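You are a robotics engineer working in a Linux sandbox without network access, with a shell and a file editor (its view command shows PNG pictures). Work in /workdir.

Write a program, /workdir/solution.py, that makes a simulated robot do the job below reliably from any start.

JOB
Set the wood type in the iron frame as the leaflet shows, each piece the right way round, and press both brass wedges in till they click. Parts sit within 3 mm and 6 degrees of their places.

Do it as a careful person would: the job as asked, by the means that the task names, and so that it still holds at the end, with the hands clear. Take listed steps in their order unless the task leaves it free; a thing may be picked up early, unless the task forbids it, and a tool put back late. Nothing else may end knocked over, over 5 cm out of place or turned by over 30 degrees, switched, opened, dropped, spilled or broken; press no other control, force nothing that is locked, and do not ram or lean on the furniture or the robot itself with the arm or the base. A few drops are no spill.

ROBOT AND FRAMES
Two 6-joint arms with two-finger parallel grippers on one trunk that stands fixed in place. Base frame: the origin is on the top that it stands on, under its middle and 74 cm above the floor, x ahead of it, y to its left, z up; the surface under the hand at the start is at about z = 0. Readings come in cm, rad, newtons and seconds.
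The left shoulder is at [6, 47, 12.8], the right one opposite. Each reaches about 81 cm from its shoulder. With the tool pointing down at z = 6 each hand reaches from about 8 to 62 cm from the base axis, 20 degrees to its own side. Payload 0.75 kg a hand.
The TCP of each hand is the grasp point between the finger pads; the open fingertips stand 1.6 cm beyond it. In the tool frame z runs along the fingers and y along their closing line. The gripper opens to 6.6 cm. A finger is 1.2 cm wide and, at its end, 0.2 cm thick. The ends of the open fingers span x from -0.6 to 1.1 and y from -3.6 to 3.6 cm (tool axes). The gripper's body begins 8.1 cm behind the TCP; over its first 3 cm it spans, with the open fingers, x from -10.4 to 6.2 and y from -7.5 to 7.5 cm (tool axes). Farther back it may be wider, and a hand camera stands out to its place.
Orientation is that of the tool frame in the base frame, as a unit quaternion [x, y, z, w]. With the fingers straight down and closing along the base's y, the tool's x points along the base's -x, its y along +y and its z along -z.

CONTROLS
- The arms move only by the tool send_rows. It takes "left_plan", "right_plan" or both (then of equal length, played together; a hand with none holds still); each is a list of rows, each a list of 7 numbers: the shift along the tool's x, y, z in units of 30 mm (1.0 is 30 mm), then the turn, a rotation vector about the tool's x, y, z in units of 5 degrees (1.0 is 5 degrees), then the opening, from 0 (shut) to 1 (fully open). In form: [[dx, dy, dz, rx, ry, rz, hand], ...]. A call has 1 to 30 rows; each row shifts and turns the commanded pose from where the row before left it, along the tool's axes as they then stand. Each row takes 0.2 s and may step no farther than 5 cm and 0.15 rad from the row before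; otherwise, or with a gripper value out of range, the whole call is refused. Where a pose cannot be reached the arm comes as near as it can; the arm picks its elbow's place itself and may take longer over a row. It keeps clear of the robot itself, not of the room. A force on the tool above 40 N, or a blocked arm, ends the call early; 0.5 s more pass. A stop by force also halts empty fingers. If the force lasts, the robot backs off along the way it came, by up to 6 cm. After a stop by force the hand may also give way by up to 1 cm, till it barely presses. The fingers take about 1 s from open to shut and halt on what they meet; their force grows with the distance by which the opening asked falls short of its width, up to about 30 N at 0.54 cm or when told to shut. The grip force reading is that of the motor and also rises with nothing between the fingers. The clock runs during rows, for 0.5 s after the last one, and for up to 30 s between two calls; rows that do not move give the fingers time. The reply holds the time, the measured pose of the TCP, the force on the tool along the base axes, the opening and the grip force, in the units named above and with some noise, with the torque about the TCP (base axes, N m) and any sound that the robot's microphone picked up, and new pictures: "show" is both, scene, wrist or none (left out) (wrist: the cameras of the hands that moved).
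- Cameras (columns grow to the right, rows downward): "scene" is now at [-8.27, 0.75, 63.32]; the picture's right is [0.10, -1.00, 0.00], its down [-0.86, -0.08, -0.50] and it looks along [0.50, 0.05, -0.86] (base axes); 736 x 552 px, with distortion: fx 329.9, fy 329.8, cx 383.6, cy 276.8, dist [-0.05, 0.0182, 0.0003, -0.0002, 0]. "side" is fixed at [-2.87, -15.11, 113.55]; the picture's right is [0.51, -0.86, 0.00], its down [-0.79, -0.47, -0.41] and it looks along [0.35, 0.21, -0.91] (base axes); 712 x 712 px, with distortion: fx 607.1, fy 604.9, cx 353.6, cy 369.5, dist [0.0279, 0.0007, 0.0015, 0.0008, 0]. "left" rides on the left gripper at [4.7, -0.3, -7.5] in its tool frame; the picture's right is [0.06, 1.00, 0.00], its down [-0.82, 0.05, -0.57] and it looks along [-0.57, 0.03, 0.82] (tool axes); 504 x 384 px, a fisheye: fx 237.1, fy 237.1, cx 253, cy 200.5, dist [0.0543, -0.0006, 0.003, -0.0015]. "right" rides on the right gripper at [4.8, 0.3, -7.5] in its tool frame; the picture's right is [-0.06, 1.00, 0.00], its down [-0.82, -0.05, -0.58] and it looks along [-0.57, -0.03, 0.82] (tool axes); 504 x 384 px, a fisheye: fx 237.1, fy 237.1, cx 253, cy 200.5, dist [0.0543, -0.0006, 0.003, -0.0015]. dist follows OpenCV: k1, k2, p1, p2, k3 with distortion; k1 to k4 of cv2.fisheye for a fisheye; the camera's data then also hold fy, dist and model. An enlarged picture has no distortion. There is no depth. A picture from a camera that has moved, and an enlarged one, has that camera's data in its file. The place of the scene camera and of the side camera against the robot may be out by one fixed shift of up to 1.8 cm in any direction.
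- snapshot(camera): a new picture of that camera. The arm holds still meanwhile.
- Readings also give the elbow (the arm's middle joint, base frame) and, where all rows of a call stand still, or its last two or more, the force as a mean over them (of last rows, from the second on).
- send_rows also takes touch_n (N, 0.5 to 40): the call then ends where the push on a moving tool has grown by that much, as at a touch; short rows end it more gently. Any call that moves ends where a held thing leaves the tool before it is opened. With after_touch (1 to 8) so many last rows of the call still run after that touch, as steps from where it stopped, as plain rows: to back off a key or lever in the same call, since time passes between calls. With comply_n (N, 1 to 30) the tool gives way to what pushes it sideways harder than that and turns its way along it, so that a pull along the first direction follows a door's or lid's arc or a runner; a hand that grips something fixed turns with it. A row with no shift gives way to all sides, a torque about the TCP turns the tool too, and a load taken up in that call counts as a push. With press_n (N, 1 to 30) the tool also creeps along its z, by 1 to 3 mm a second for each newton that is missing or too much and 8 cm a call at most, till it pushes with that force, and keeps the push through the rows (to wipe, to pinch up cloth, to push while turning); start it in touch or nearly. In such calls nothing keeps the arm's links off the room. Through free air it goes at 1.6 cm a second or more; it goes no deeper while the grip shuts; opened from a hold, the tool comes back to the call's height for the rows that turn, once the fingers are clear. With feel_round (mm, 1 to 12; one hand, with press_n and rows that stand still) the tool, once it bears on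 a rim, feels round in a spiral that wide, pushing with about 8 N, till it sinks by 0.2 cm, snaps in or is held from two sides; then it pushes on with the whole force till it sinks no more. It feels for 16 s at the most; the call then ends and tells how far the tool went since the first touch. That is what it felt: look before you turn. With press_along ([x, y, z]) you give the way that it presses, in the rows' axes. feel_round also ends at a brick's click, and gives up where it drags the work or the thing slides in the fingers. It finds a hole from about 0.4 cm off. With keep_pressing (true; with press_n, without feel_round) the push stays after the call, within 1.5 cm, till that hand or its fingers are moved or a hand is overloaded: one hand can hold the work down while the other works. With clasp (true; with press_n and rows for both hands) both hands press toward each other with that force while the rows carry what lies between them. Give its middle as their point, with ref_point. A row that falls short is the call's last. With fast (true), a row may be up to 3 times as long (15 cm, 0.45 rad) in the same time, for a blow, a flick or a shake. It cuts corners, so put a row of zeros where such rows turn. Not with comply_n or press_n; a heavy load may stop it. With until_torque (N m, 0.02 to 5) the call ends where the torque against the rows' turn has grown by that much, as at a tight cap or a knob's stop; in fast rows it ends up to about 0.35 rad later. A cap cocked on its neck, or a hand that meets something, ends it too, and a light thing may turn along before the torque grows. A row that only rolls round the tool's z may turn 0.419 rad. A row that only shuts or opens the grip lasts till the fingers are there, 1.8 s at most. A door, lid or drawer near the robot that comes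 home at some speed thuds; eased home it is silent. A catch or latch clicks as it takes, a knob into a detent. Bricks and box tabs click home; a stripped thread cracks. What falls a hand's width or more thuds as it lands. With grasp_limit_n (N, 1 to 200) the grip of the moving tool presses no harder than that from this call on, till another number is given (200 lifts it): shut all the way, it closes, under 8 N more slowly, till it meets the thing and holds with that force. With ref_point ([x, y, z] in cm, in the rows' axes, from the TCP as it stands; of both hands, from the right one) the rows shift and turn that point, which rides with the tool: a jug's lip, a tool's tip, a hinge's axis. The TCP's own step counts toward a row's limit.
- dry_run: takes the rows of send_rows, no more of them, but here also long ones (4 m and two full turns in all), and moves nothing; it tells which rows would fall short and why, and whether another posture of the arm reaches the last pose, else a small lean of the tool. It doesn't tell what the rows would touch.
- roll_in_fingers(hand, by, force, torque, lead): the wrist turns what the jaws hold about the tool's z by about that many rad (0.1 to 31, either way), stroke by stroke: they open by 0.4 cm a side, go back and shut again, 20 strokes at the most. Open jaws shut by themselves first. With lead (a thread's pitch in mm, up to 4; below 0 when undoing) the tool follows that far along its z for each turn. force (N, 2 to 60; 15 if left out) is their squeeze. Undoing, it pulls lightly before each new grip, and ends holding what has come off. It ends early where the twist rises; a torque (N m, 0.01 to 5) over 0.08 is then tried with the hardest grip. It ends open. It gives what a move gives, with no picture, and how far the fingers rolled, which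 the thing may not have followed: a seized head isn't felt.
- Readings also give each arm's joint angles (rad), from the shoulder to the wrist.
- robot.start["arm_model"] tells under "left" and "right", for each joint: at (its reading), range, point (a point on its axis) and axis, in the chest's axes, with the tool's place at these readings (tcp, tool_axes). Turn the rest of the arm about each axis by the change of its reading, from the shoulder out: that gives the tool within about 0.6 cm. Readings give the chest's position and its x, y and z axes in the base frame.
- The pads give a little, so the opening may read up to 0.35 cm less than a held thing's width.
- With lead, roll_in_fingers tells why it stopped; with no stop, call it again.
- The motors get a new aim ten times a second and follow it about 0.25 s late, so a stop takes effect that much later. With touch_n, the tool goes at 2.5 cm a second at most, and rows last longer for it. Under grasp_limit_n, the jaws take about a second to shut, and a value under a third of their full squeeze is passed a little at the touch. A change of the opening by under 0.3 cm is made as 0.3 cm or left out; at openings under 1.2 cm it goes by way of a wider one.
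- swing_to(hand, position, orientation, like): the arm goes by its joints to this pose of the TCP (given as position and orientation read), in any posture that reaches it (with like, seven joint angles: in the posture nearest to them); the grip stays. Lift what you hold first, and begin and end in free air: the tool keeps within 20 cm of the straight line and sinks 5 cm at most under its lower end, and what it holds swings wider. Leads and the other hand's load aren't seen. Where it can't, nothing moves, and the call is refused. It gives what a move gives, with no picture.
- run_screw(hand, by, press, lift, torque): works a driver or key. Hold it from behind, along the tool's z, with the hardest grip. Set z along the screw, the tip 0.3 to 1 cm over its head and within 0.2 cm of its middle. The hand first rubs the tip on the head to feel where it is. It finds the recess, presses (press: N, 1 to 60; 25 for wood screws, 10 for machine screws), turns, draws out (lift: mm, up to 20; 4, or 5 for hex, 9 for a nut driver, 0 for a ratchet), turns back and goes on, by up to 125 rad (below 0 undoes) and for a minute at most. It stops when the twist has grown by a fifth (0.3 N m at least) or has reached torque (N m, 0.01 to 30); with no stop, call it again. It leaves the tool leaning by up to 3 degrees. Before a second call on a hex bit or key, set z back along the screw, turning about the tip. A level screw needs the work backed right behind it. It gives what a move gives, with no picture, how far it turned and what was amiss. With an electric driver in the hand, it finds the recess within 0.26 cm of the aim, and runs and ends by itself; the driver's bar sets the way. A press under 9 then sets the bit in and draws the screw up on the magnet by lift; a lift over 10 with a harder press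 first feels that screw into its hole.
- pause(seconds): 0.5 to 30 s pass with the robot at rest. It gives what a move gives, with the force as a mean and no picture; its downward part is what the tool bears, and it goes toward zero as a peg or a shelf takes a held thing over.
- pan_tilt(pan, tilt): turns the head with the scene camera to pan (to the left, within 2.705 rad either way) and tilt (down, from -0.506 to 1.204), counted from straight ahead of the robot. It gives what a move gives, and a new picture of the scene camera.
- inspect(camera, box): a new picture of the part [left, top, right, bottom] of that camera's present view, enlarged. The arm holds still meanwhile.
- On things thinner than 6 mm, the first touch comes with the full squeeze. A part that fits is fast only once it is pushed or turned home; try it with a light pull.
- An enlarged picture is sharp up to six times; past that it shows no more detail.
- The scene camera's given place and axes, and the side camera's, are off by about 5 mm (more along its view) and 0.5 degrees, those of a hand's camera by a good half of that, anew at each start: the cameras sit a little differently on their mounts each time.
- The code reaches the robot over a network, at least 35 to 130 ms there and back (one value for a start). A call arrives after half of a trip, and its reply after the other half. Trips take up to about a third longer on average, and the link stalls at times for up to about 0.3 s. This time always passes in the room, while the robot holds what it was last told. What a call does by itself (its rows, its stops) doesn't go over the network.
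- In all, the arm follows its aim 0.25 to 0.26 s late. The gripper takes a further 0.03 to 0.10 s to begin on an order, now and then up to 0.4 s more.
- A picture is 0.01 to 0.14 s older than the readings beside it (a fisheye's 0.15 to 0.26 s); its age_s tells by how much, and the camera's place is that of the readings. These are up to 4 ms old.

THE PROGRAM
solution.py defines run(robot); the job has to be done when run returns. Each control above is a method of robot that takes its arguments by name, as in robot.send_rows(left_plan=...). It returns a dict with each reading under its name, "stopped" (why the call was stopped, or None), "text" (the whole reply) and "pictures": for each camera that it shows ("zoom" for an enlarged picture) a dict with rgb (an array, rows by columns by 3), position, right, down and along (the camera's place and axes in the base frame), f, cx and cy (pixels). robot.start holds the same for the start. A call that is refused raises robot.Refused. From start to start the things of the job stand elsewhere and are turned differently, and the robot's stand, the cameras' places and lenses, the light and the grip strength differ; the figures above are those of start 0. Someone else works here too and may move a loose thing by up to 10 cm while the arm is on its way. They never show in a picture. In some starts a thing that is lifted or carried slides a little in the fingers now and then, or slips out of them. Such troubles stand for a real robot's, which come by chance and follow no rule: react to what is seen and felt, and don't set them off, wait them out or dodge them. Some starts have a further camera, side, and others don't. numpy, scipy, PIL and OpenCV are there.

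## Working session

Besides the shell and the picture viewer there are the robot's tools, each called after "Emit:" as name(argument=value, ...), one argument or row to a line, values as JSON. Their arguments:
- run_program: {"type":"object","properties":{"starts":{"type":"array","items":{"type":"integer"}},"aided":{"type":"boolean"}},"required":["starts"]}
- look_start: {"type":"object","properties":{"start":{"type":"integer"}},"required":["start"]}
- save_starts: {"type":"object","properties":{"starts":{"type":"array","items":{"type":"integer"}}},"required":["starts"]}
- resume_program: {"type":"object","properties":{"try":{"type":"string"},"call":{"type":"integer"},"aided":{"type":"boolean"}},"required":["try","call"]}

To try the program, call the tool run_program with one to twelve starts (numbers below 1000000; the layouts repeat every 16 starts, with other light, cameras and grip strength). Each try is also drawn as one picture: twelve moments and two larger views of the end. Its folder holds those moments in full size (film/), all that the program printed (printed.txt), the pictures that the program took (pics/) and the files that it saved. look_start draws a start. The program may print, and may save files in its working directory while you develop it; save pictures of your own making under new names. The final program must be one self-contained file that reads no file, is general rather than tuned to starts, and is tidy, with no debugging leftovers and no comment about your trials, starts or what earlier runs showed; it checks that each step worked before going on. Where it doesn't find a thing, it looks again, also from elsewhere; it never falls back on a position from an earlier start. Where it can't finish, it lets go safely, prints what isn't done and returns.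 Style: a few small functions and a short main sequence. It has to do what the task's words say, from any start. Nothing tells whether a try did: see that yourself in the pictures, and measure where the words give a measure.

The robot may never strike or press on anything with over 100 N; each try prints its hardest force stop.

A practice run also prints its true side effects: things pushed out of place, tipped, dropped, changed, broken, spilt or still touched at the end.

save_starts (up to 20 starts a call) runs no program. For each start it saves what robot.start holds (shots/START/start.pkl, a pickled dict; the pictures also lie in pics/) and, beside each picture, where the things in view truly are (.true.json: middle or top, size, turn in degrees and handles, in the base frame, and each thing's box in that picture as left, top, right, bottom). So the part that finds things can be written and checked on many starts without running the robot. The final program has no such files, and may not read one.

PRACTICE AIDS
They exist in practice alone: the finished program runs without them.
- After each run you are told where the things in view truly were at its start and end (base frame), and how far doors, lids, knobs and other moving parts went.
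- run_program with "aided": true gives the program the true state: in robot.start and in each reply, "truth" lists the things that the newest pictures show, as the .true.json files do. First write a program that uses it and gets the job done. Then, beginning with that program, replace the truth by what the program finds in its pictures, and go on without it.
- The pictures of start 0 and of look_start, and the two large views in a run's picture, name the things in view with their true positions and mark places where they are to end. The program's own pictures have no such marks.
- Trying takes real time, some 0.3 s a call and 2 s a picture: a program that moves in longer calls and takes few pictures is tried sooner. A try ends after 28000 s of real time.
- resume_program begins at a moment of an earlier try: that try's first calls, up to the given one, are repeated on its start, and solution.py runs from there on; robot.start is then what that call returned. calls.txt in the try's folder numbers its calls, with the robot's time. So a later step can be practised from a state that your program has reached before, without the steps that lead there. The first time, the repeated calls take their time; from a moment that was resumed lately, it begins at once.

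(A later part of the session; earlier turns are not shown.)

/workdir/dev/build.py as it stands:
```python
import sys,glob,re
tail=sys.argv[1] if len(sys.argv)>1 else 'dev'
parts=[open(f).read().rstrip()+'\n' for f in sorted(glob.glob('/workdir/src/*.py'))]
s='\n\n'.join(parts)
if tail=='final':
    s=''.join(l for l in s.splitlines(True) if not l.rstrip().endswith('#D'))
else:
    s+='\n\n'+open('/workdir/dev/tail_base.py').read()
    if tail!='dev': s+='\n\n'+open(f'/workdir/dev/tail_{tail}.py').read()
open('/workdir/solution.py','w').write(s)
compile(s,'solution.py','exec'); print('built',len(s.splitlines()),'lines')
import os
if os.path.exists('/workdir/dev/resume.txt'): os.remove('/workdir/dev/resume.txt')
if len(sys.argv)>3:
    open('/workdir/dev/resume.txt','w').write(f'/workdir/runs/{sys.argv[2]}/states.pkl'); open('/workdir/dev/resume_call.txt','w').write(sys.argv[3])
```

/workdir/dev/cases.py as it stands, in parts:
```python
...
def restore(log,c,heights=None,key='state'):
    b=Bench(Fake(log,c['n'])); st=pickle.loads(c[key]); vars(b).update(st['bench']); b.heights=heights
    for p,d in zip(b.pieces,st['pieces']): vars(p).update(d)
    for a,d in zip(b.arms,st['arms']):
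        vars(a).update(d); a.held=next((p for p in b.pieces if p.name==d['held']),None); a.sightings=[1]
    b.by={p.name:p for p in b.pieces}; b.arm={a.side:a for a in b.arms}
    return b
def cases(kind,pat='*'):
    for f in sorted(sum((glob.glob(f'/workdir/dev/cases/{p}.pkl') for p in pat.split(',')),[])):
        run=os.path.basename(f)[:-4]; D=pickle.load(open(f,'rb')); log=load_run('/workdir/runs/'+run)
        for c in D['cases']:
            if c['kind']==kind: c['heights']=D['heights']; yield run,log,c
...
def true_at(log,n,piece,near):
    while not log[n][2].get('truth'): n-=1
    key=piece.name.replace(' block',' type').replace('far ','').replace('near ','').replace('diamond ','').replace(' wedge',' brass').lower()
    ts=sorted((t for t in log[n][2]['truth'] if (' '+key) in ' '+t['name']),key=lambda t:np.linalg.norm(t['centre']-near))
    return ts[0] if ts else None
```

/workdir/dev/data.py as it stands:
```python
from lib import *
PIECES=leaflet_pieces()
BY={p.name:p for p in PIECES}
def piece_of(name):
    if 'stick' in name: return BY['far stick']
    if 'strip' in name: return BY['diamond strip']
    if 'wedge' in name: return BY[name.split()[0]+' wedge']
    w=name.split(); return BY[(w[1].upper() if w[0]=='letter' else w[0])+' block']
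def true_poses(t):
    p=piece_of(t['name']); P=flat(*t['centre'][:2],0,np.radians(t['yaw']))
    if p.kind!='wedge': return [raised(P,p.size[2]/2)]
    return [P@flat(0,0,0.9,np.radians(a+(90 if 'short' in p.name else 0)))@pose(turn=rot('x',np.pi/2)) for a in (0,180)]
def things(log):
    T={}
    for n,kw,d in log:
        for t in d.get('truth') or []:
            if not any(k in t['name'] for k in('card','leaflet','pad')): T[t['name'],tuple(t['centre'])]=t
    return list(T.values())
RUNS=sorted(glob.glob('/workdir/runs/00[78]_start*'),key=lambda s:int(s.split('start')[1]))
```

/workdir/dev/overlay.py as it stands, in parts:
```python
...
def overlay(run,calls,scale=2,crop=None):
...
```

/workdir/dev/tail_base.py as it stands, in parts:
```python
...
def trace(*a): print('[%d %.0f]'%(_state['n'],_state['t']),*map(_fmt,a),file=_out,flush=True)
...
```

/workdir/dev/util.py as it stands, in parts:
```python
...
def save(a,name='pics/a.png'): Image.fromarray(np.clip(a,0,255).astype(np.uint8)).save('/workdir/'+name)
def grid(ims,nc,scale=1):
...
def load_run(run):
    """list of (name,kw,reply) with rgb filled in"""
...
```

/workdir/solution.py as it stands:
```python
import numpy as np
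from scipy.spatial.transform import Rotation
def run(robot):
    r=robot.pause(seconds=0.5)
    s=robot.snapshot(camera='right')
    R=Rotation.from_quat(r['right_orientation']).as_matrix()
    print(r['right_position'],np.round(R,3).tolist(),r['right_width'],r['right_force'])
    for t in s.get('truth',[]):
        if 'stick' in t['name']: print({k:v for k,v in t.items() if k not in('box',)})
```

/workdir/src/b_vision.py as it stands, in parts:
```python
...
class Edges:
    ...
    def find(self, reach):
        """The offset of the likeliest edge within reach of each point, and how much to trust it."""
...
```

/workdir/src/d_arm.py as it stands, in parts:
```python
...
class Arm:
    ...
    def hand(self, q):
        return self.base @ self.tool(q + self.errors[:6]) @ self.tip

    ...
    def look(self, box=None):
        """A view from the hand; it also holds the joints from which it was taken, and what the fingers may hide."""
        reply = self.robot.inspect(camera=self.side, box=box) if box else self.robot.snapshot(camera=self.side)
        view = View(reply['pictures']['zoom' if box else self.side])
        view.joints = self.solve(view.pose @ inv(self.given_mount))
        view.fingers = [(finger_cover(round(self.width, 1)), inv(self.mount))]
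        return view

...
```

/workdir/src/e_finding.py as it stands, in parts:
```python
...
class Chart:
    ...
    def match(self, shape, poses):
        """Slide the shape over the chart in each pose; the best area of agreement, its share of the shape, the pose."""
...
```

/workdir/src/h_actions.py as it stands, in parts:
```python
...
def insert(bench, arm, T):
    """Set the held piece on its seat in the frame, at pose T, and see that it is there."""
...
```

```bash
cd /workdir && cat > dev/slipstats.py <<'E'
import glob,re,sys,numpy as np
num=lambda s:np.array([float(x) for x in re.findall(r'-?\d+\.?\d*',s)])
for run in sorted(sum((glob.glob('/workdir/runs/'+a+'*/trace.txt') for a in sys.argv[1:]),[])):
    L=open(run).read().splitlines()
    for i,l in enumerate(L):
        m=re.match(r'\[(\d+) \d+\] held (\w+ \w+) (\S+) (\d+) \[(.*)\]',l)
        if m:
            v=num(m.group(5))
            if np.abs(v[3:]).max()>4 or np.abs(v[:3]).max()>0.35:
                nxt=next((x for x in L[i:i+30] if 'TRUE' in x),'')
                t=next((x for x in L[i:i+30] if ' touch ' in x),'')
                print(run.split('/')[-2],m.group(1),m.group(2),m.group(3),v,'|',nxt[nxt.find('tilt'):])
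E
python dev/slipstats.py 018 019 020 021 024 026
```

```text
018_start10 131 short wedge 0.71 [ 0.05 -0.38 -0.07  0.02  0.13 -0.19] | 
018_start9 84 S block 0.81 [-0.03 -0.03 -0.13  0.22  6.01  0.01] | 
018_start9 110 heart block 0.92 [ 0.03  0.15 -0.1   5.61 -0.01 -0.  ] | 
019_start10 139 short wedge 0.69 [ 0.06 -0.45 -0.07  0.02  0.14 -0.23] | 
019_start10 301 near stick 0.66 [-0.02  0.04  0.41 -0.04 -1.34  0.24] | tilt 4 true-believed [-1.12 -1.01 -0.51]
019_start10 563 heart block 0.94 [-4.800e-01 -0.000e+00 -7.500e-01  1.000e-02  1.081e+01  3.000e-02] | tilt 11 true-believed [-1.16 -1.02  0.91]
019_start14 390 N block 0.74 [-0.03  0.01 -0.19  4.54  0.14  0.04] | 
019_start14 444 N block 0.96 [-0.07 -0.03 -0.24 -0.09  4.23  0.03] | tilt 0 true-believed [ 0.97 -1.64 -0.04]
019_start9 84 S block 0.75 [-0.04 -0.02 -0.15 -0.17  6.93  0.04] | 
020_start18 144 near stick 0.86 [ -0.04  -0.03   0.23   0.09 -13.26  -0.54] | tilt 6 true-believed [ 0.34 -0.08 -0.06]
020_start18 205 S block 0.84 [ 1.900e-01 -1.000e-02  4.000e-02  1.000e-02 -1.032e+01  1.000e-01] | tilt 10 true-believed [ 0.79  0.01 -0.09]
020_start18 209 S block 0.85 [ 1.80e-01 -1.00e-02  4.00e-02  0.00e+00 -1.04e+01  7.00e-02] | tilt 10 true-believed [ 0.79  0.01 -0.09]
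020_start18 231 K block 0.86 [-0.22  0.01 -0.15  0.01  7.41  0.01] | tilt 8 true-believed [ 0.89 -0.02 -0.01]
020_start18 234 K block 0.82 [-0.22  0.01 -0.14  0.03  7.43  0.07] | tilt 8 true-believed [ 0.89 -0.02 -0.01]
020_start18 257 N block 0.71 [ 0.28 -0.02 -0.3   0.02 -8.31  0.04] | tilt 8 true-believed [ 0.86 -0.04  0.33]
020_start18 260 N block 0.74 [ 0.28  0.03 -0.32 -0.02 -8.38 -0.1 ] | tilt 8 true-believed [ 0.86 -0.04  0.33]
020_start18 340 T block 0.92 [ 0.11  0.03  0.36 -0.05  0.41 -0.1 ] | tilt 1 true-believed [ 0.76 -0.08  0.04]
020_start18 346 T block 0.93 [ 0.1   0.04  0.36 -0.04  0.71  0.01] | tilt 1 true-believed [ 0.76 -0.08  0.04]
020_start19 182 star block 0.89 [ 0.12 -0.01 -0.37  0.04  1.61 -0.11] | tilt 2 true-believed [ 0.04  1.19 -0.24]
020_start20 351 T block 0.83 [-0.13  0.03  0.04 -0.04  8.01  0.05] | tilt 8 true-believed [ 1.98 -0.3  -0.1 ]
020_start20 354 T block 0.84 [-0.11  0.03  0.12 -0.03  7.84  0.04] | tilt 8 true-believed [ 1.98 -0.3  -0.1 ]
020_start21 281 N block 0.80 [ 0.03 -0.01 -0.4  -0.06 -2.11  0.19] | tilt 1 true-believed [ 1.27 -0.97 -0.03]
020_start21 284 N block 0.68 [ 0.02 -0.01 -0.38 -0.07 -2.01  0.23] | tilt 1 true-believed [ 1.27 -0.97 -0.03]
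020_start21 502 short wedge 0.79 [ 0.01 -0.14 -0.92  0.01 -0.06 -0.41] | tilt 15 true-believed [ 1.34 -0.78  0.21]
020_start22 403 heart block 0.67 [ 0.07 -0.    0.14  0.03 -7.76  0.03] | tilt 1 true-believed [ 0.93 -1.17  0.11]
020_start23 173 far stick 0.92 [-1.700e-01 -3.000e-02 -4.000e-01 -1.000e-02 -1.094e+01  4.000e-01] | tilt 4 true-believed [-0.74 -0.68  0.25]
020_start23 471 heart block 0.83 [-0.1   0.01 -0.07 -0.01  8.93  0.02] | tilt 10 true-believed [-1.16 -0.83 -0.36]
020_start23 474 heart block 0.87 [-0.1   0.01 -0.07 -0.    8.96  0.04] | tilt 10 true-believed [-1.16 -0.83 -0.36]
020_start24 178 star block 0.77 [-0.07  0.03 -0.06 -0.05  7.67 -0.01] | tilt 7 true-believed [0.29 0.42 0.1 ]
020_start24 183 star block 0.84 [-0.08  0.02 -0.   -0.06  7.4  -0.04] | tilt 7 true-believed [0.29 0.42 0.1 ]
020_start24 256 N block 0.77 [ 0.16 -0.04 -0.18  0.05 -6.6   0.02] | tilt 1 true-believed [ 0.22  0.47 -0.02]
020_start26 332 T block 0.83 [-0.2   0.04  0.09 -0.06  7.97  0.04] | tilt 8 true-believed [-0.21 -0.   -0.13]
020_start26 334 T block 0.86 [-0.17  0.03  0.2  -0.05  7.75 -0.11] | tilt 8 true-believed [-0.21 -0.   -0.13]
020_start26 360 heart block 0.89 [-0.22  0.01  0.01 -0.01  8.77  0.02] | tilt 9 true-believed [-0.15  0.07 -0.  ]
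020_start26 364 heart block 0.90 [-0.22  0.   -0.01 -0.    8.84  0.05] | tilt 9 true-believed [-0.15  0.07 -0.  ]
020_start27 353 T block 0.67 [-0.02 -0.01 -0.36 -0.01  1.21  0.  ] | tilt 1 true-believed [ 0.21  0.24 -0.04]
020_start27 359 T block 0.77 [-0.03 -0.   -0.38 -0.02  1.97  0.06] | tilt 1 true-believed [ 0.21  0.24 -0.04]
020_start28 208 star block 0.97 [-0.09  0.01 -0.4  -0.05 -0.31  0.  ] | tilt 1 true-believed [-0.88 -0.48 -0.02]
020_start28 211 star block 0.82 [-0.07  0.   -0.36 -0.09 -0.3  -0.09] | tilt 1 true-believed [-0.88 -0.48 -0.02]
020_start30 205 S block 0.88 [-0.11  0.01 -0.01  0.02  5.73  0.02] | tilt 6 true-believed [1.09 0.08 0.03]
020_start30 475 long wedge 0.54 [ 0.07  0.39  0.35 -0.05 -0.1  -0.73] | tilt 13 true-believed [ 1.18  0.   -0.08]
020_start30 480 long wedge 0.61 [ 0.07  0.39  0.35 -0.05 -0.11 -0.84] | tilt 13 true-believed [ 1.18  0.   -0.08]
021_start29 232 K block 0.83 [-0.01  0.02 -0.39 -0.04 -0.46 -0.07] | tilt 0 true-believed [ 1.32 -0.   -0.09]
021_start29 359 T block 0.85 [-0.23  0.01  0.04 -0.02  7.83  0.12] | tilt 8 true-believed [ 1.57  0.02 -0.1 ]
021_start29 387 heart block 0.85 [-0.22  0.    0.02 -0.    8.23  0.06] | tilt 8 true-believed [ 1.45  0.01 -0.19]
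021_start29 389 heart block 0.83 [-0.17 -0.01  0.22  0.02  8.14  0.06] | tilt 8 true-believed [ 1.45  0.01 -0.19]
021_start29 492 long wedge 0.66 [-0.02 -0.59  0.23  0.01 -0.07 -0.15] | tilt 13 true-believed [ 1.33  0.12 -0.05]
021_start31 214 K block 0.84 [-0.15  0.01 -0.11  0.01  6.29 -0.06] | tilt 6 true-believed [-1.33  0.17  0.03]
021_start31 216 K block 0.88 [-0.15  0.01 -0.11  0.01  6.28 -0.08] | tilt 6 true-believed [-1.33  0.17  0.03]
021_start31 236 N block 0.83 [ 0.05 -0.04 -0.16  0.05 -5.33  0.28] | tilt 6 true-believed [-1.36  0.17  0.17]
021_start31 240 N block 0.85 [ 0.05 -0.04 -0.12  0.04 -5.35  0.32] | tilt 6 true-believed [-1.36  0.17  0.17]
021_start32 217 star block 0.76 [-0.06 -0.01  0.04  0.03  4.24  0.06] | tilt 4 true-believed [ 1.18  0.16 -0.17]
021_start32 374 T block 0.85 [-1.60e-01  2.00e-02  1.00e-02 -2.00e-02  1.02e+01  2.80e-01] | tilt 10 true-believed [ 1.22  0.21 -0.06]
021_start32 380 T block 0.88 [-0.15  0.02  0.05  0.    9.96  0.28] | tilt 10 true-believed [ 1.22  0.21 -0.06]
021_start33 223 K block 0.89 [-0.05  0.01 -0.01  0.01  4.51 -0.07] | tilt 5 true-believed [ 1.45  0.3  -0.04]
021_start33 229 K block 0.90 [-0.05  0.01 -0.03 -0.01  4.44 -0.04] | tilt 5 true-believed [ 1.45  0.3  -0.04]
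021_start34 171 near stick 0.67 [-8.000e-02 -2.000e-02 -7.500e-01 -9.000e-02 -2.314e+01  5.100e-01] | 
021_start34 258 S block 0.87 [-0.01 -0.02 -0.22  0.02 -8.8   0.18] | tilt 8 true-believed [-0.6  -1.61 -0.11]
021_start34 262 S block 0.89 [-0.   -0.03 -0.23  0.02 -8.96  0.11] | tilt 8 true-believed [-0.6  -1.61 -0.11]
021_start34 280 K block 0.73 [-0.04  0.01 -0.44  0.01  6.74  0.14] | tilt 0 true-believed [-0.77 -1.52 -0.73]
021_start34 284 K block 0.71 [ 0.05 -0.03 -0.36  0.04  7.26  0.01] | tilt 0 true-believed [-0.77 -1.52 -0.73]
021_start34 291 K block 0.74 [ 0.03 -0.02 -0.48  0.04  6.76  0.1 ] | tilt 6 true-believed [-0.58 -1.6  -0.01]
021_start34 295 K block 0.89 [-0.07 -0.   -1.04  0.    6.29 -0.05] | tilt 6 true-believed [-0.58 -1.6  -0.01]
021_start34 320 N block 0.78 [ 0.19 -0.04 -0.19  0.02 -7.7   0.02] | tilt 7 true-believed [-0.46 -1.63  0.27]
021_start34 323 N block 0.77 [ 0.19 -0.04 -0.23  0.03 -7.67 -0.03] | tilt 7 true-believed [-0.46 -1.63  0.27]
021_start36 338 T block 0.84 [-0.2   0.04  0.01 -0.05  9.77  0.03] | tilt 10 true-believed [ 0.05 -1.73 -0.03]
024_start37 424 heart block 0.92 [-0.17  0.01 -0.05 -0.01  7.52 -0.12] | tilt 7 true-believed [-0.3   0.52 -0.11]
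024_start37 427 heart block 0.91 [-0.15 -0.01  0.02  0.01  7.41 -0.03] | tilt 7 true-believed [-0.3   0.52 -0.11]
024_start39 189 near stick 0.81 [ -0.09  -0.     0.24  -0.06 -14.72   0.45] | tilt 4 true-believed [-0.46 -0.42 -0.56]
024_start39 410 heart block 0.85 [-0.21  0.01  0.03 -0.02  8.44 -0.08] | tilt 9 true-believed [-0.77 -0.53 -0.03]
024_start40 191 star block 0.81 [-0.15  0.03 -0.13 -0.02  8.66  0.14] | tilt 8 true-believed [ 1.28  0.6  -0.08]
024_start40 262 N block 0.79 [ 0.21 -0.03 -0.23  0.05 -6.32 -0.11] | tilt 7 true-believed [1.33 0.66 0.19]
024_start40 266 N block 0.88 [ 0.21 -0.02 -0.21  0.05 -6.28 -0.05] | tilt 7 true-believed [1.33 0.66 0.19]
024_start41 273 K block 0.84 [-0.    0.    0.16 -0.01  4.36  0.15] | tilt 5 true-believed [ 0.53  0.49 -0.21]
024_start42 258 star block 0.93 [-0.08  0.01 -0.39 -0.07 -0.09  0.08] | tilt 1 true-believed [0.79 0.76 0.09]
024_start42 392 T block 0.82 [-0.06  0.02 -0.03 -0.06  6.45 -0.22] | tilt 7 true-believed [ 0.8   0.79 -0.08]
024_start42 396 T block 0.84 [-0.05  0.01 -0.01 -0.04  6.47 -0.25] | tilt 7 true-believed [ 0.8   0.79 -0.08]
024_start42 425 heart block 0.83 [-0.07  0.01  0.01 -0.    6.96  0.07] | tilt 5 true-believed [ 0.77  0.82 -0.04]
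024_start42 428 heart block 0.84 [-0.07  0.    0.01 -0.    6.94  0.16] | tilt 5 true-believed [ 0.77  0.82 -0.04]
024_start42 480 long wedge 0.92 [-0.01  0.11 -0.36  0.   -0.04  0.01] | tilt 13 true-believed [ 0.71  0.71 -0.19]
024_start43 620 short wedge 0.82 [ 0.03 -0.32 -0.63  0.03 -0.05 -0.16] | tilt 18 true-believed [-1.18  1.08  0.29]
024_start44 375 H block 0.59 [ 1.000e-02 -1.000e-02  1.900e-01 -3.000e-02  1.244e+01 -3.000e-02] | tilt 23 true-believed [0.67 0.53 0.25]
024_start44 379 H block 0.40 [ 0.2  -0.01  0.03 -0.05 -5.91  0.08] | tilt 23 true-believed [0.67 0.53 0.25]
024_start44 391 H block 0.58 [ 6.700e-01  1.000e-02 -4.800e-01 -2.300e-01  1.334e+01  2.000e-01] | tilt 13 true-believed [-0.06  0.43  0.56]
024_start44 412 H block 0.67 [-0.57  0.04  0.39 -0.27 12.12  0.15] | 
024_start44 618 long wedge 0.89 [-0.    0.07  0.38  0.07  0.13  0.57] | tilt 11 true-believed [ 1.03  0.41 -0.06]
024_start45 375 T block 0.85 [-0.21  0.01  0.01 -0.02  8.71 -0.04] | tilt 8 true-believed [ 1.61  0.11 -0.09]
024_start45 415 heart block 0.91 [-0.4   0.01 -0.58 -0.    9.32  0.1 ] | tilt 13 true-believed [1.75 0.23 0.47]
024_start67 174 near stick 0.72 [ 0.    0.03  0.37 -0.03  1.42 -0.2 ] | tilt 5 true-believed [ 0.26  0.62 -0.12]
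026_start103 196 near stick 0.82 [ 4.000e-02 -1.000e-02  3.900e-01 -4.000e-02 -1.377e+01  2.700e-01] | tilt 4 true-believed [-0.21 -1.02 -0.43]
026_start103 409 heart block 0.74 [ 0.   -0.    0.11  0.02 -4.17  0.09] | tilt 4 true-believed [-0.51 -1.05 -0.08]
```

```bash
cd /workdir && cat dev/overlay.py dev/cases.py dev/lib.py dev/util.py; (cd dev && export OMP_NUM_THREADS=1 && mkdir -p /tmp/rp && nproc && ls cases | tr '\n' ' ')
```

```text
from data import *
import sys
def overlay(run,calls,scale=2,crop=None):
    log=load_run('/workdir/runs/'+run); K=pickle.load(open('/workdir/runs/'+run+'/keep.pkl','rb')); ims=[]
    for n in calls:
        view=View(list(log[n][2]['pictures'].values())[0])
        img=cv2.resize(view.rgb,None,fx=scale,fy=scale,interpolation=cv2.INTER_CUBIC)
        for kind in ('held','piece','frame'):
            for e in K.get(kind,[]):
                if e[0]==n:
                    shape=FRAME if kind=='frame' else BY[e[1]].shape
                    E=Edges(view,shape,e[-1])
                    for p in E.pixels[::2]:
                        cv2.circle(img,tuple((((p+.5)*scale-.5)*16).astype(int)),10,(0,255,0) if kind!='frame' else (255,255,0),-1,cv2.LINE_AA,4)
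        if crop: img=img[int(crop[1]*scale):int(crop[3]*scale),int(crop[0]*scale):int(crop[2]*scale)].copy()
        cv2.putText(img,str(n),(5,20),0,0.7,(255,0,255),2); ims.append(img)
    return ims
if __name__=='__main__':
    crop=eval(sys.argv[2]); scale=float(sys.argv[3])
    ims=overlay(sys.argv[1],[int(a) for a in sys.argv[4:]],scale,crop)
    save(grid(ims,min(len(ims),max(1,1600//ims[0].shape[1]))))
from lib import *
import lib,sys
class Fake:
    class Refused(Exception): pass
    def __init__(s,log,n): s.log=log; s.n=n-1; s.start=log[0][2]
    def __getattr__(s,name):
        def f(**kw):
            s.n+=1; assert s.log[s.n][0]==name,(s.n,name,s.log[s.n][0]); return s.log[s.n][2]
        return f
_pieces=leaflet_pieces(); 
import copy
lib.leaflet_pieces=lambda:[copy.copy(p) for p in _pieces]
def restore(log,c,heights=None,key='state'):
    b=Bench(Fake(log,c['n'])); st=pickle.loads(c[key]); vars(b).update(st['bench']); b.heights=heights
    for p,d in zip(b.pieces,st['pieces']): vars(p).update(d)
    for a,d in zip(b.arms,st['arms']):
        vars(a).update(d); a.held=next((p for p in b.pieces if p.name==d['held']),None); a.sightings=[1]
    b.by={p.name:p for p in b.pieces}; b.arm={a.side:a for a in b.arms}
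    return b
def cases(kind,pat='*'):
    for f in sorted(sum((glob.glob(f'/workdir/dev/cases/{p}.pkl') for p in pat.split(',')),[])):
        run=os.path.basename(f)[:-4]; D=pickle.load(open(f,'rb')); log=load_run('/workdir/runs/'+run)
        for c in D['cases']:
            if c['kind']==kind: c['heights']=D['heights']; yield run,log,c
def quiet(): lib.trace=lambda *a:None
def true_at(log,n,piece,near):
    while not log[n][2].get('truth'): n-=1
    key=piece.name.replace(' block',' type').replace('far ','').replace('near ','').replace('diamond ','').replace(' wedge',' brass').lower()
    ts=sorted((t for t in log[n][2]['truth'] if (' '+key) in ' '+t['name']),key=lambda t:np.linalg.norm(t['centre']-near))
    return ts[0] if ts else None
import glob,os
for _f in sorted(glob.glob('/workdir/src/*.py')): exec(compile(open(_f).read(),_f,'exec'))
from util import *
np.set_printoptions(linewidth=200,suppress=True,precision=2)
def trace(*a): print(*a)
def keep(*a): pass
def draw(view,edges,img=None,found=None,scale=1):
    img=cv2.resize(view.rgb,None,fx=scale,fy=scale,interpolation=cv2.INTER_CUBIC) if img is None else img
    for i,p in enumerate(edges.pixels):
        c=(255,0,255) if edges.creases[i] else (0,255,0)
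        q=((p+.5)*scale-.5)
        cv2.circle(img,tuple((q*16).astype(int)),12,c,-1,cv2.LINE_AA,4)
    return img
def truth(*a): pass
def save_state(*a): pass
import json, numpy as np, cv2, glob, pickle
from PIL import Image
def load(path):
    d=json.load(open(path.replace('.png','.json')))
    for k in ('position','right','down','along','dist'):
        if k in d: d[k]=np.array(d[k],float)
    d['rgb']=np.array(Image.open(path).convert('RGB'))
    return d
def save(a,name='pics/a.png'): Image.fromarray(np.clip(a,0,255).astype(np.uint8)).save('/workdir/'+name)
def grid(ims,nc,scale=1):
    h=max(i.shape[0] for i in ims); w=max(i.shape[1] for i in ims)
    nr=(len(ims)+nc-1)//nc
    o=np.zeros((nr*h,nc*w,3),np.uint8)
    for k,i in enumerate(ims):
        if i.ndim==2: i=np.dstack([i]*3)
        o[k//nc*h:k//nc*h+i.shape[0],k%nc*w:k%nc*w+i.shape[1]]=np.clip(i,0,255)
    if scale!=1: o=cv2.resize(o,None,fx=scale,fy=scale,interpolation=cv2.INTER_AREA if scale<1 else cv2.INTER_CUBIC)
    return o
def load_run(run):
    """list of (name,kw,reply) with rgb filled in"""
    log=pickle.load(open(run+'/log.pkl','rb'))
    fs={}
    for f in sorted(glob.glob(run+'/pics/*.png')): fs.setdefault(f.split('_')[-1][:-4],[]).append(f)
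    for n,kw,d in log:
        for c,p in d['pictures'].items():
            f=fs[c].pop(0); p['file']=f; p['rgb']=np.array(Image.open(f).convert('RGB'))
    return log
1
016_start5.pkl 016_start6.pkl 016_start7.pkl 016_start8.pkl 017_start10.pkl 017_start11.pkl 017_start12.pkl 017_start13.pkl 017_start14.pkl 017_start15.pkl 017_start17.pkl 017_start9.pkl 018_start10.pkl 018_start14.pkl 018_start9.pkl 019_start10.pkl 019_start14.pkl 019_start9.pkl 020_start18.pkl 020_start19.pkl 020_start20.pkl 020_start21.pkl 020_start22.pkl 020_start23.pkl 020_start24.pkl 020_start25.pkl 020_start26.pkl 020_start27.pkl 020_start28.pkl 020_start30.pkl 021_start19.pkl 023_start0.pkl 023_start1.pkl 023_start5.pkl 023_start6.pkl 
```

```bash
cd /workdir/dev && export OMP_NUM_THREADS=1 && cat > /tmp/ov.py <<'E'
import sys; sys.path.insert(0,'/workdir/dev')
from overlay import *
ims=[]
for run,n in [('024_start45',375),('024_start40',191),('024_start40',262),('024_start42',392),('024_start37',424),('024_start44',375)]:
    a=overlay(run,[n],4,(190,90,320,210))[0]
    log=load_run('/workdir/runs/'+run); rgb=list(log[n][2]['pictures'].values())[0]['rgb']
    ims.append(a)
save(grid(ims,3))
E
python /tmp/ov.py
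```

```text
(no output)
```

View /workdir/pics/a.png

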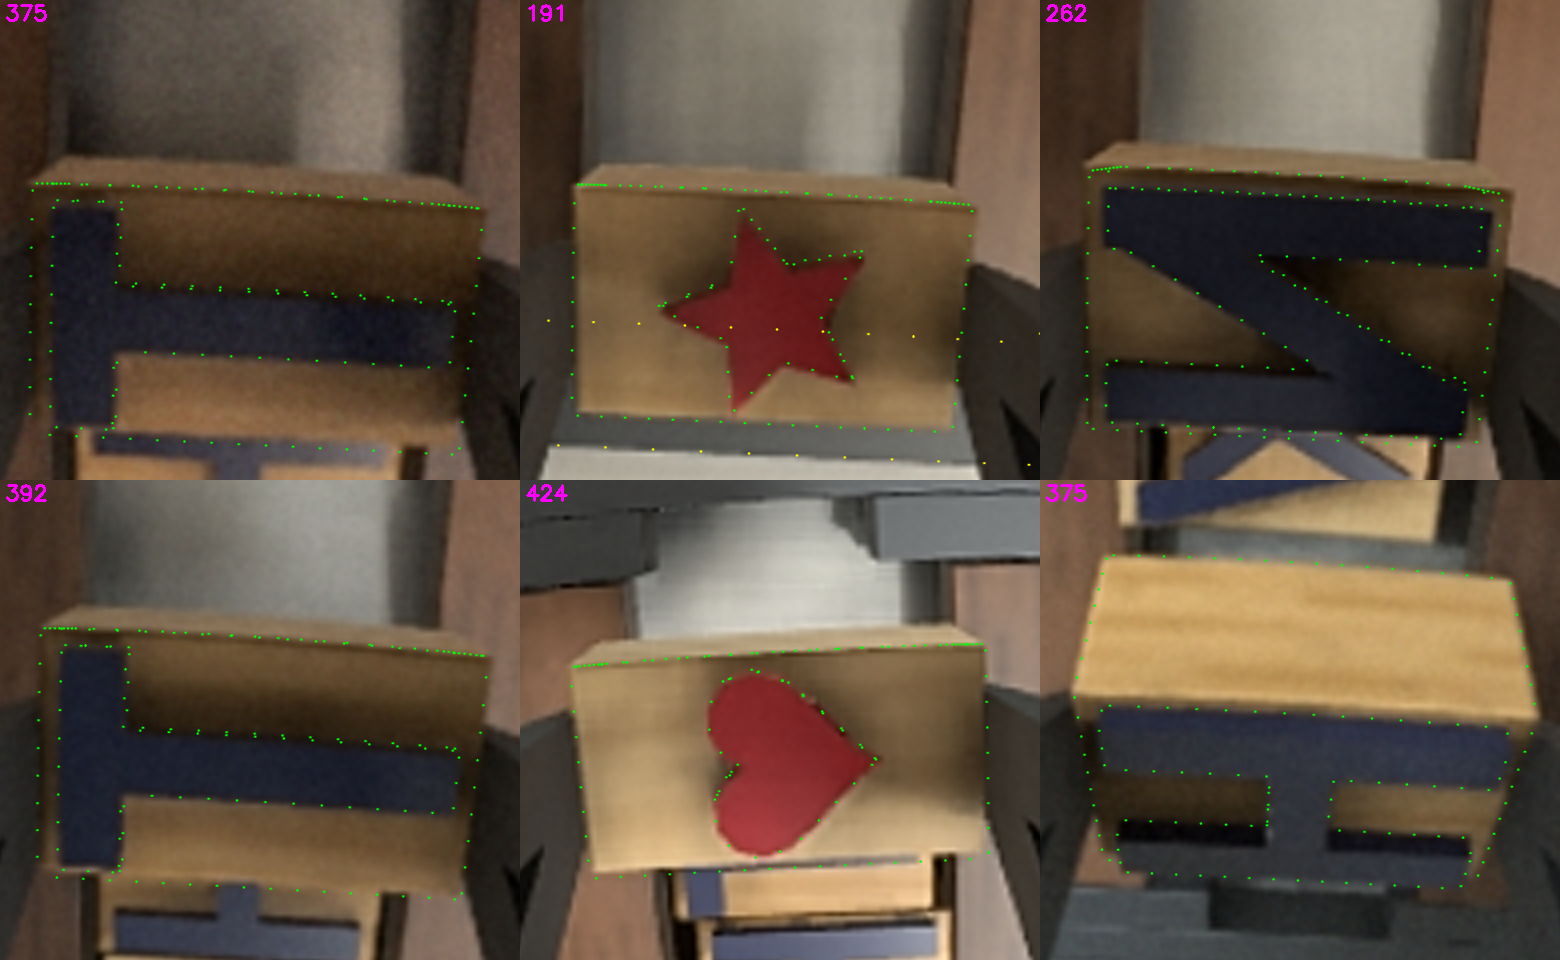

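```bash
cd /workdir/dev && export OMP_NUM_THREADS=1 && (timeout 3000 python replay.py 024 026 021_start34 021_start29 021_start31 021_start32 > /tmp/replay.log 2>&1 &) ; ls *.py | tr '\n' ' '; grep -l sight_held *.py
```

```text
arm1.py arm2.py build.py bundle.py cases.py col.py data.py ed.py ev_held.py ev_sight.py fing1.py fing2.py geo1.py geo2.py geo3.py geo4.py geo5.py joints.py judge.py lay.py lib.py overlay.py probe_base.py replay.py show.py slips.py slipstats.py t_brass.py t_check.py t_ends.py t_find.py t_held.py t_lean.py t_plan.py t_roll.py t_search.py t_self.py t_sight.py t_slip.py t_survey.py t_tmp.py t_wedge.py t_wedge2.py t_wedge3.py tail_base.py tail_p1.py tail_p2.py tail_p3.py tail_p4.py tail_p5.py util.py replay.py
t_brass.py
t_held.py
t_slip.py
```

```bash
cd /workdir/dev && cat t_held.py; sleep 500; cat /tmp/replay.log
```

```text
from cases import *
out=[]; last={}
def tr(*a):
    if a[0]=='held': last['share']=a[2]
lib.trace=tr
carry={}
for run,log,c in cases('sight_held',sys.argv[2] if len(sys.argv)>2 else '*'):
    b=restore(log,c); arm=b.arm[c['arm']]; p=arm.held
    n=c['n']
    while log[n][0]!='snapshot': n-=1
    b.robot.n=n-1; view=arm.look()
    key=(run,p.name,p.moves)
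    if key in carry and n-carry[key][0]<8: arm.first_hold,arm.hold=carry[key][1:]
    r=sight_held(b,arm,view); carry[key]=(n,arm.first_hold,arm.hold)
    T=arm.hand(view.joints)@arm.hold
    out.append(dict(run=run,n=n,piece=p.name,caller='insert',slide=0,ok=r,share=last['share'],pose=T,true=true_at(log,n,p,T[:3,3]),frame=b.frame))
pickle.dump(out,open(f'/tmp/sight_{sys.argv[1]}.pkl','wb'))
```

```bash
cd /workdir/dev; cat /tmp/replay.log; pgrep -af replay; ls cases | tr '\n' ' '; head -c 300 ../solution.py
```

```text
Looking again, because the right arm was stopped: out of reach.
Looking again, because the right arm was stopped: out of reach.
The type is set, and both wedges have clicked.
/workdir/runs/021_start29 574 575 100
Looking again, because the T block is not where it was.
The type is set, and both wedges have clicked.
/workdir/runs/021_start31 580 581 99
Looking again, because the near stick is not where it was.
The type is set, and both wedges have clicked.
/workdir/runs/021_start32 576 577 91
Looking again, because the diamond strip is not where it was.
Looking again, because the right hand would have to swing round too low down.
The type is set, and both wedges have clicked.
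/workdir/runs/021_start34 570 571 96
Looking again, because the diamond strip is not where it was.
Looking again, because the diamond strip is not where it was.
The type is set, and both wedges have clicked.
/workdir/runs/024_start37 556 557 90
Looking again, because the heart block is not where it was.
The type is set, and both wedges have clicked.
/workdir/runs/024_start38 543 544 95
Looking again, because the far stick is not where it was.
The type is set, and both wedges have clicked.
/workdir/runs/024_start39 557 558 88
The type is set, and both wedges have clicked.
/workdir/runs/024_start40 517 518 90
Looking again, because the left hand met something on its way down.
The type is set, and both wedges have clicked.
/workdir/runs/024_start41 639 640 105
Looking again, because the right arm was stopped: stopped in row 9 (right hand): the held thing left the tool; the commanded pose is now the measured one.
The type is set, and both wedges have clicked.
/workdir/runs/024_start42 582 583 91
Looking again, because the right arm was stopped: stopped in row 11 (right hand): the held thing left the tool; the commanded pose is now the measured one.
Looking again, because the left arm was stopped: stopped in row 30 (left hand): the held thing left the tool; the commanded pose is now the measured one.
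The type is set, and both wedges have clicked.
/workdir/runs/024_start43 656 657 102
Looking again, because the right arm was stopped: stopped in row 10 (right hand): the held thing left the tool; the commanded pose is now the measured one.
Looking again, because the H block does not go into the frame.
The type is set, and both wedges have clicked.
/workdir/runs/024_start44 738 739 111
Looking again, because the heart block was not seen in its place.
The type is set, and both wedges have clicked.
/workdir/runs/024_start45 596 597 92
Looking again, because the diamond strip is not where it was.
Looking again, because the star block is not where it was.
The type is set, and both wedges have clicked.
/workdir/runs/024_start46 649 650 108
The type is set, and both wedges have clicked.
/workdir/runs/024_start51 477 478 82
The type is set, and both wedges have clicked.
/workdir/runs/024_start67 513 514 82
Looking again, because the diamond strip is not where it was.
The type is set, and both wedges have clicked.
/workdir/runs/026_start103 554 555 86
016_start5.pkl 016_start6.pkl 016_start7.pkl 016_start8.pkl 017_start10.pkl 017_start11.pkl 017_start12.pkl 017_start13.pkl 017_start14.pkl 017_start15.pkl 017_start17.pkl 017_start9.pkl 018_start10.pkl 018_start14.pkl 018_start9.pkl 019_start10.pkl 019_start14.pkl 019_start9.pkl 020_start18.pkl 020_start19.pkl 020_start20.pkl 020_start21.pkl 020_start22.pkl 020_start23.pkl 020_start24.pkl 020_start25.pkl 020_start26.pkl 020_start27.pkl 020_start28.pkl 020_start30.pkl 021_start19.pkl 021_start29.pkl 021_start31.pkl 021_start32.pkl 021_start34.pkl 023_start0.pkl 023_start1.pkl 023_start5.pkl 023_start6.pkl 024_start37.pkl 024_start38.pkl 024_start39.pkl 024_start40.pkl 024_start41.pkl 024_start42.pkl 024_start43.pkl 024_start44.pkl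 024_start45.pkl 024_start46.pkl 024_start51.pkl 024_start67.pkl 026_start103.pkl import numpy as np
from scipy.spatial.transform import Rotation
def run(robot):
    r=robot.pause(seconds=0.5)
    s=robot.snapshot(camera='right')
    R=Rotation.from_quat(r['right_orientation']).as_matrix()
    print(r['right_position'],np.round(R,3).tolist(),r['right_width'],r['right_force'])
   
```

```bash
cd /workdir && python dev/build.py final && cd dev && export OMP_NUM_THREADS=1 && cat > mk_held.py <<'E'
"""Collect the in-hand views of the logged runs, with the truth, in one file."""
from cases import *
out=[]
for run,log,c in cases('sight_held',sys.argv[1]):
    b=restore(log,c); arm=b.arm[c['arm']]; p=arm.held
    n=c['n']
    while log[n][0]!='snapshot': n-=1
    b.robot.n=n-1; view=arm.look()
    t=true_at(log,n,p,(arm.hand(view.joints)@arm.hold)[:3,3])
    out.append(dict(run=run,n=n,case={k:v for k,v in c.items() if k in('state','after','arm','caller')},piece=p.name,true=t,shot=log[n][2],start={k:v for k,v in log[0][2].items() if k not in('truth',)} if not out or out[-1]['run']!=run else None))
pickle.dump(out,open('/workdir/dev/held_set.pkl','wb')); print(len(out))
E
time python mk_held.py '020*,021*,024*,026*,019*'; ls -la held_set.pkl
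```

```text
built 1834 lines
891
-rw-r--r-- 1 agent agent 657531363 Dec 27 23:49 held_set.pkl
real	0m49.352s
user	0m44.377s
sys	0m3.009s
```

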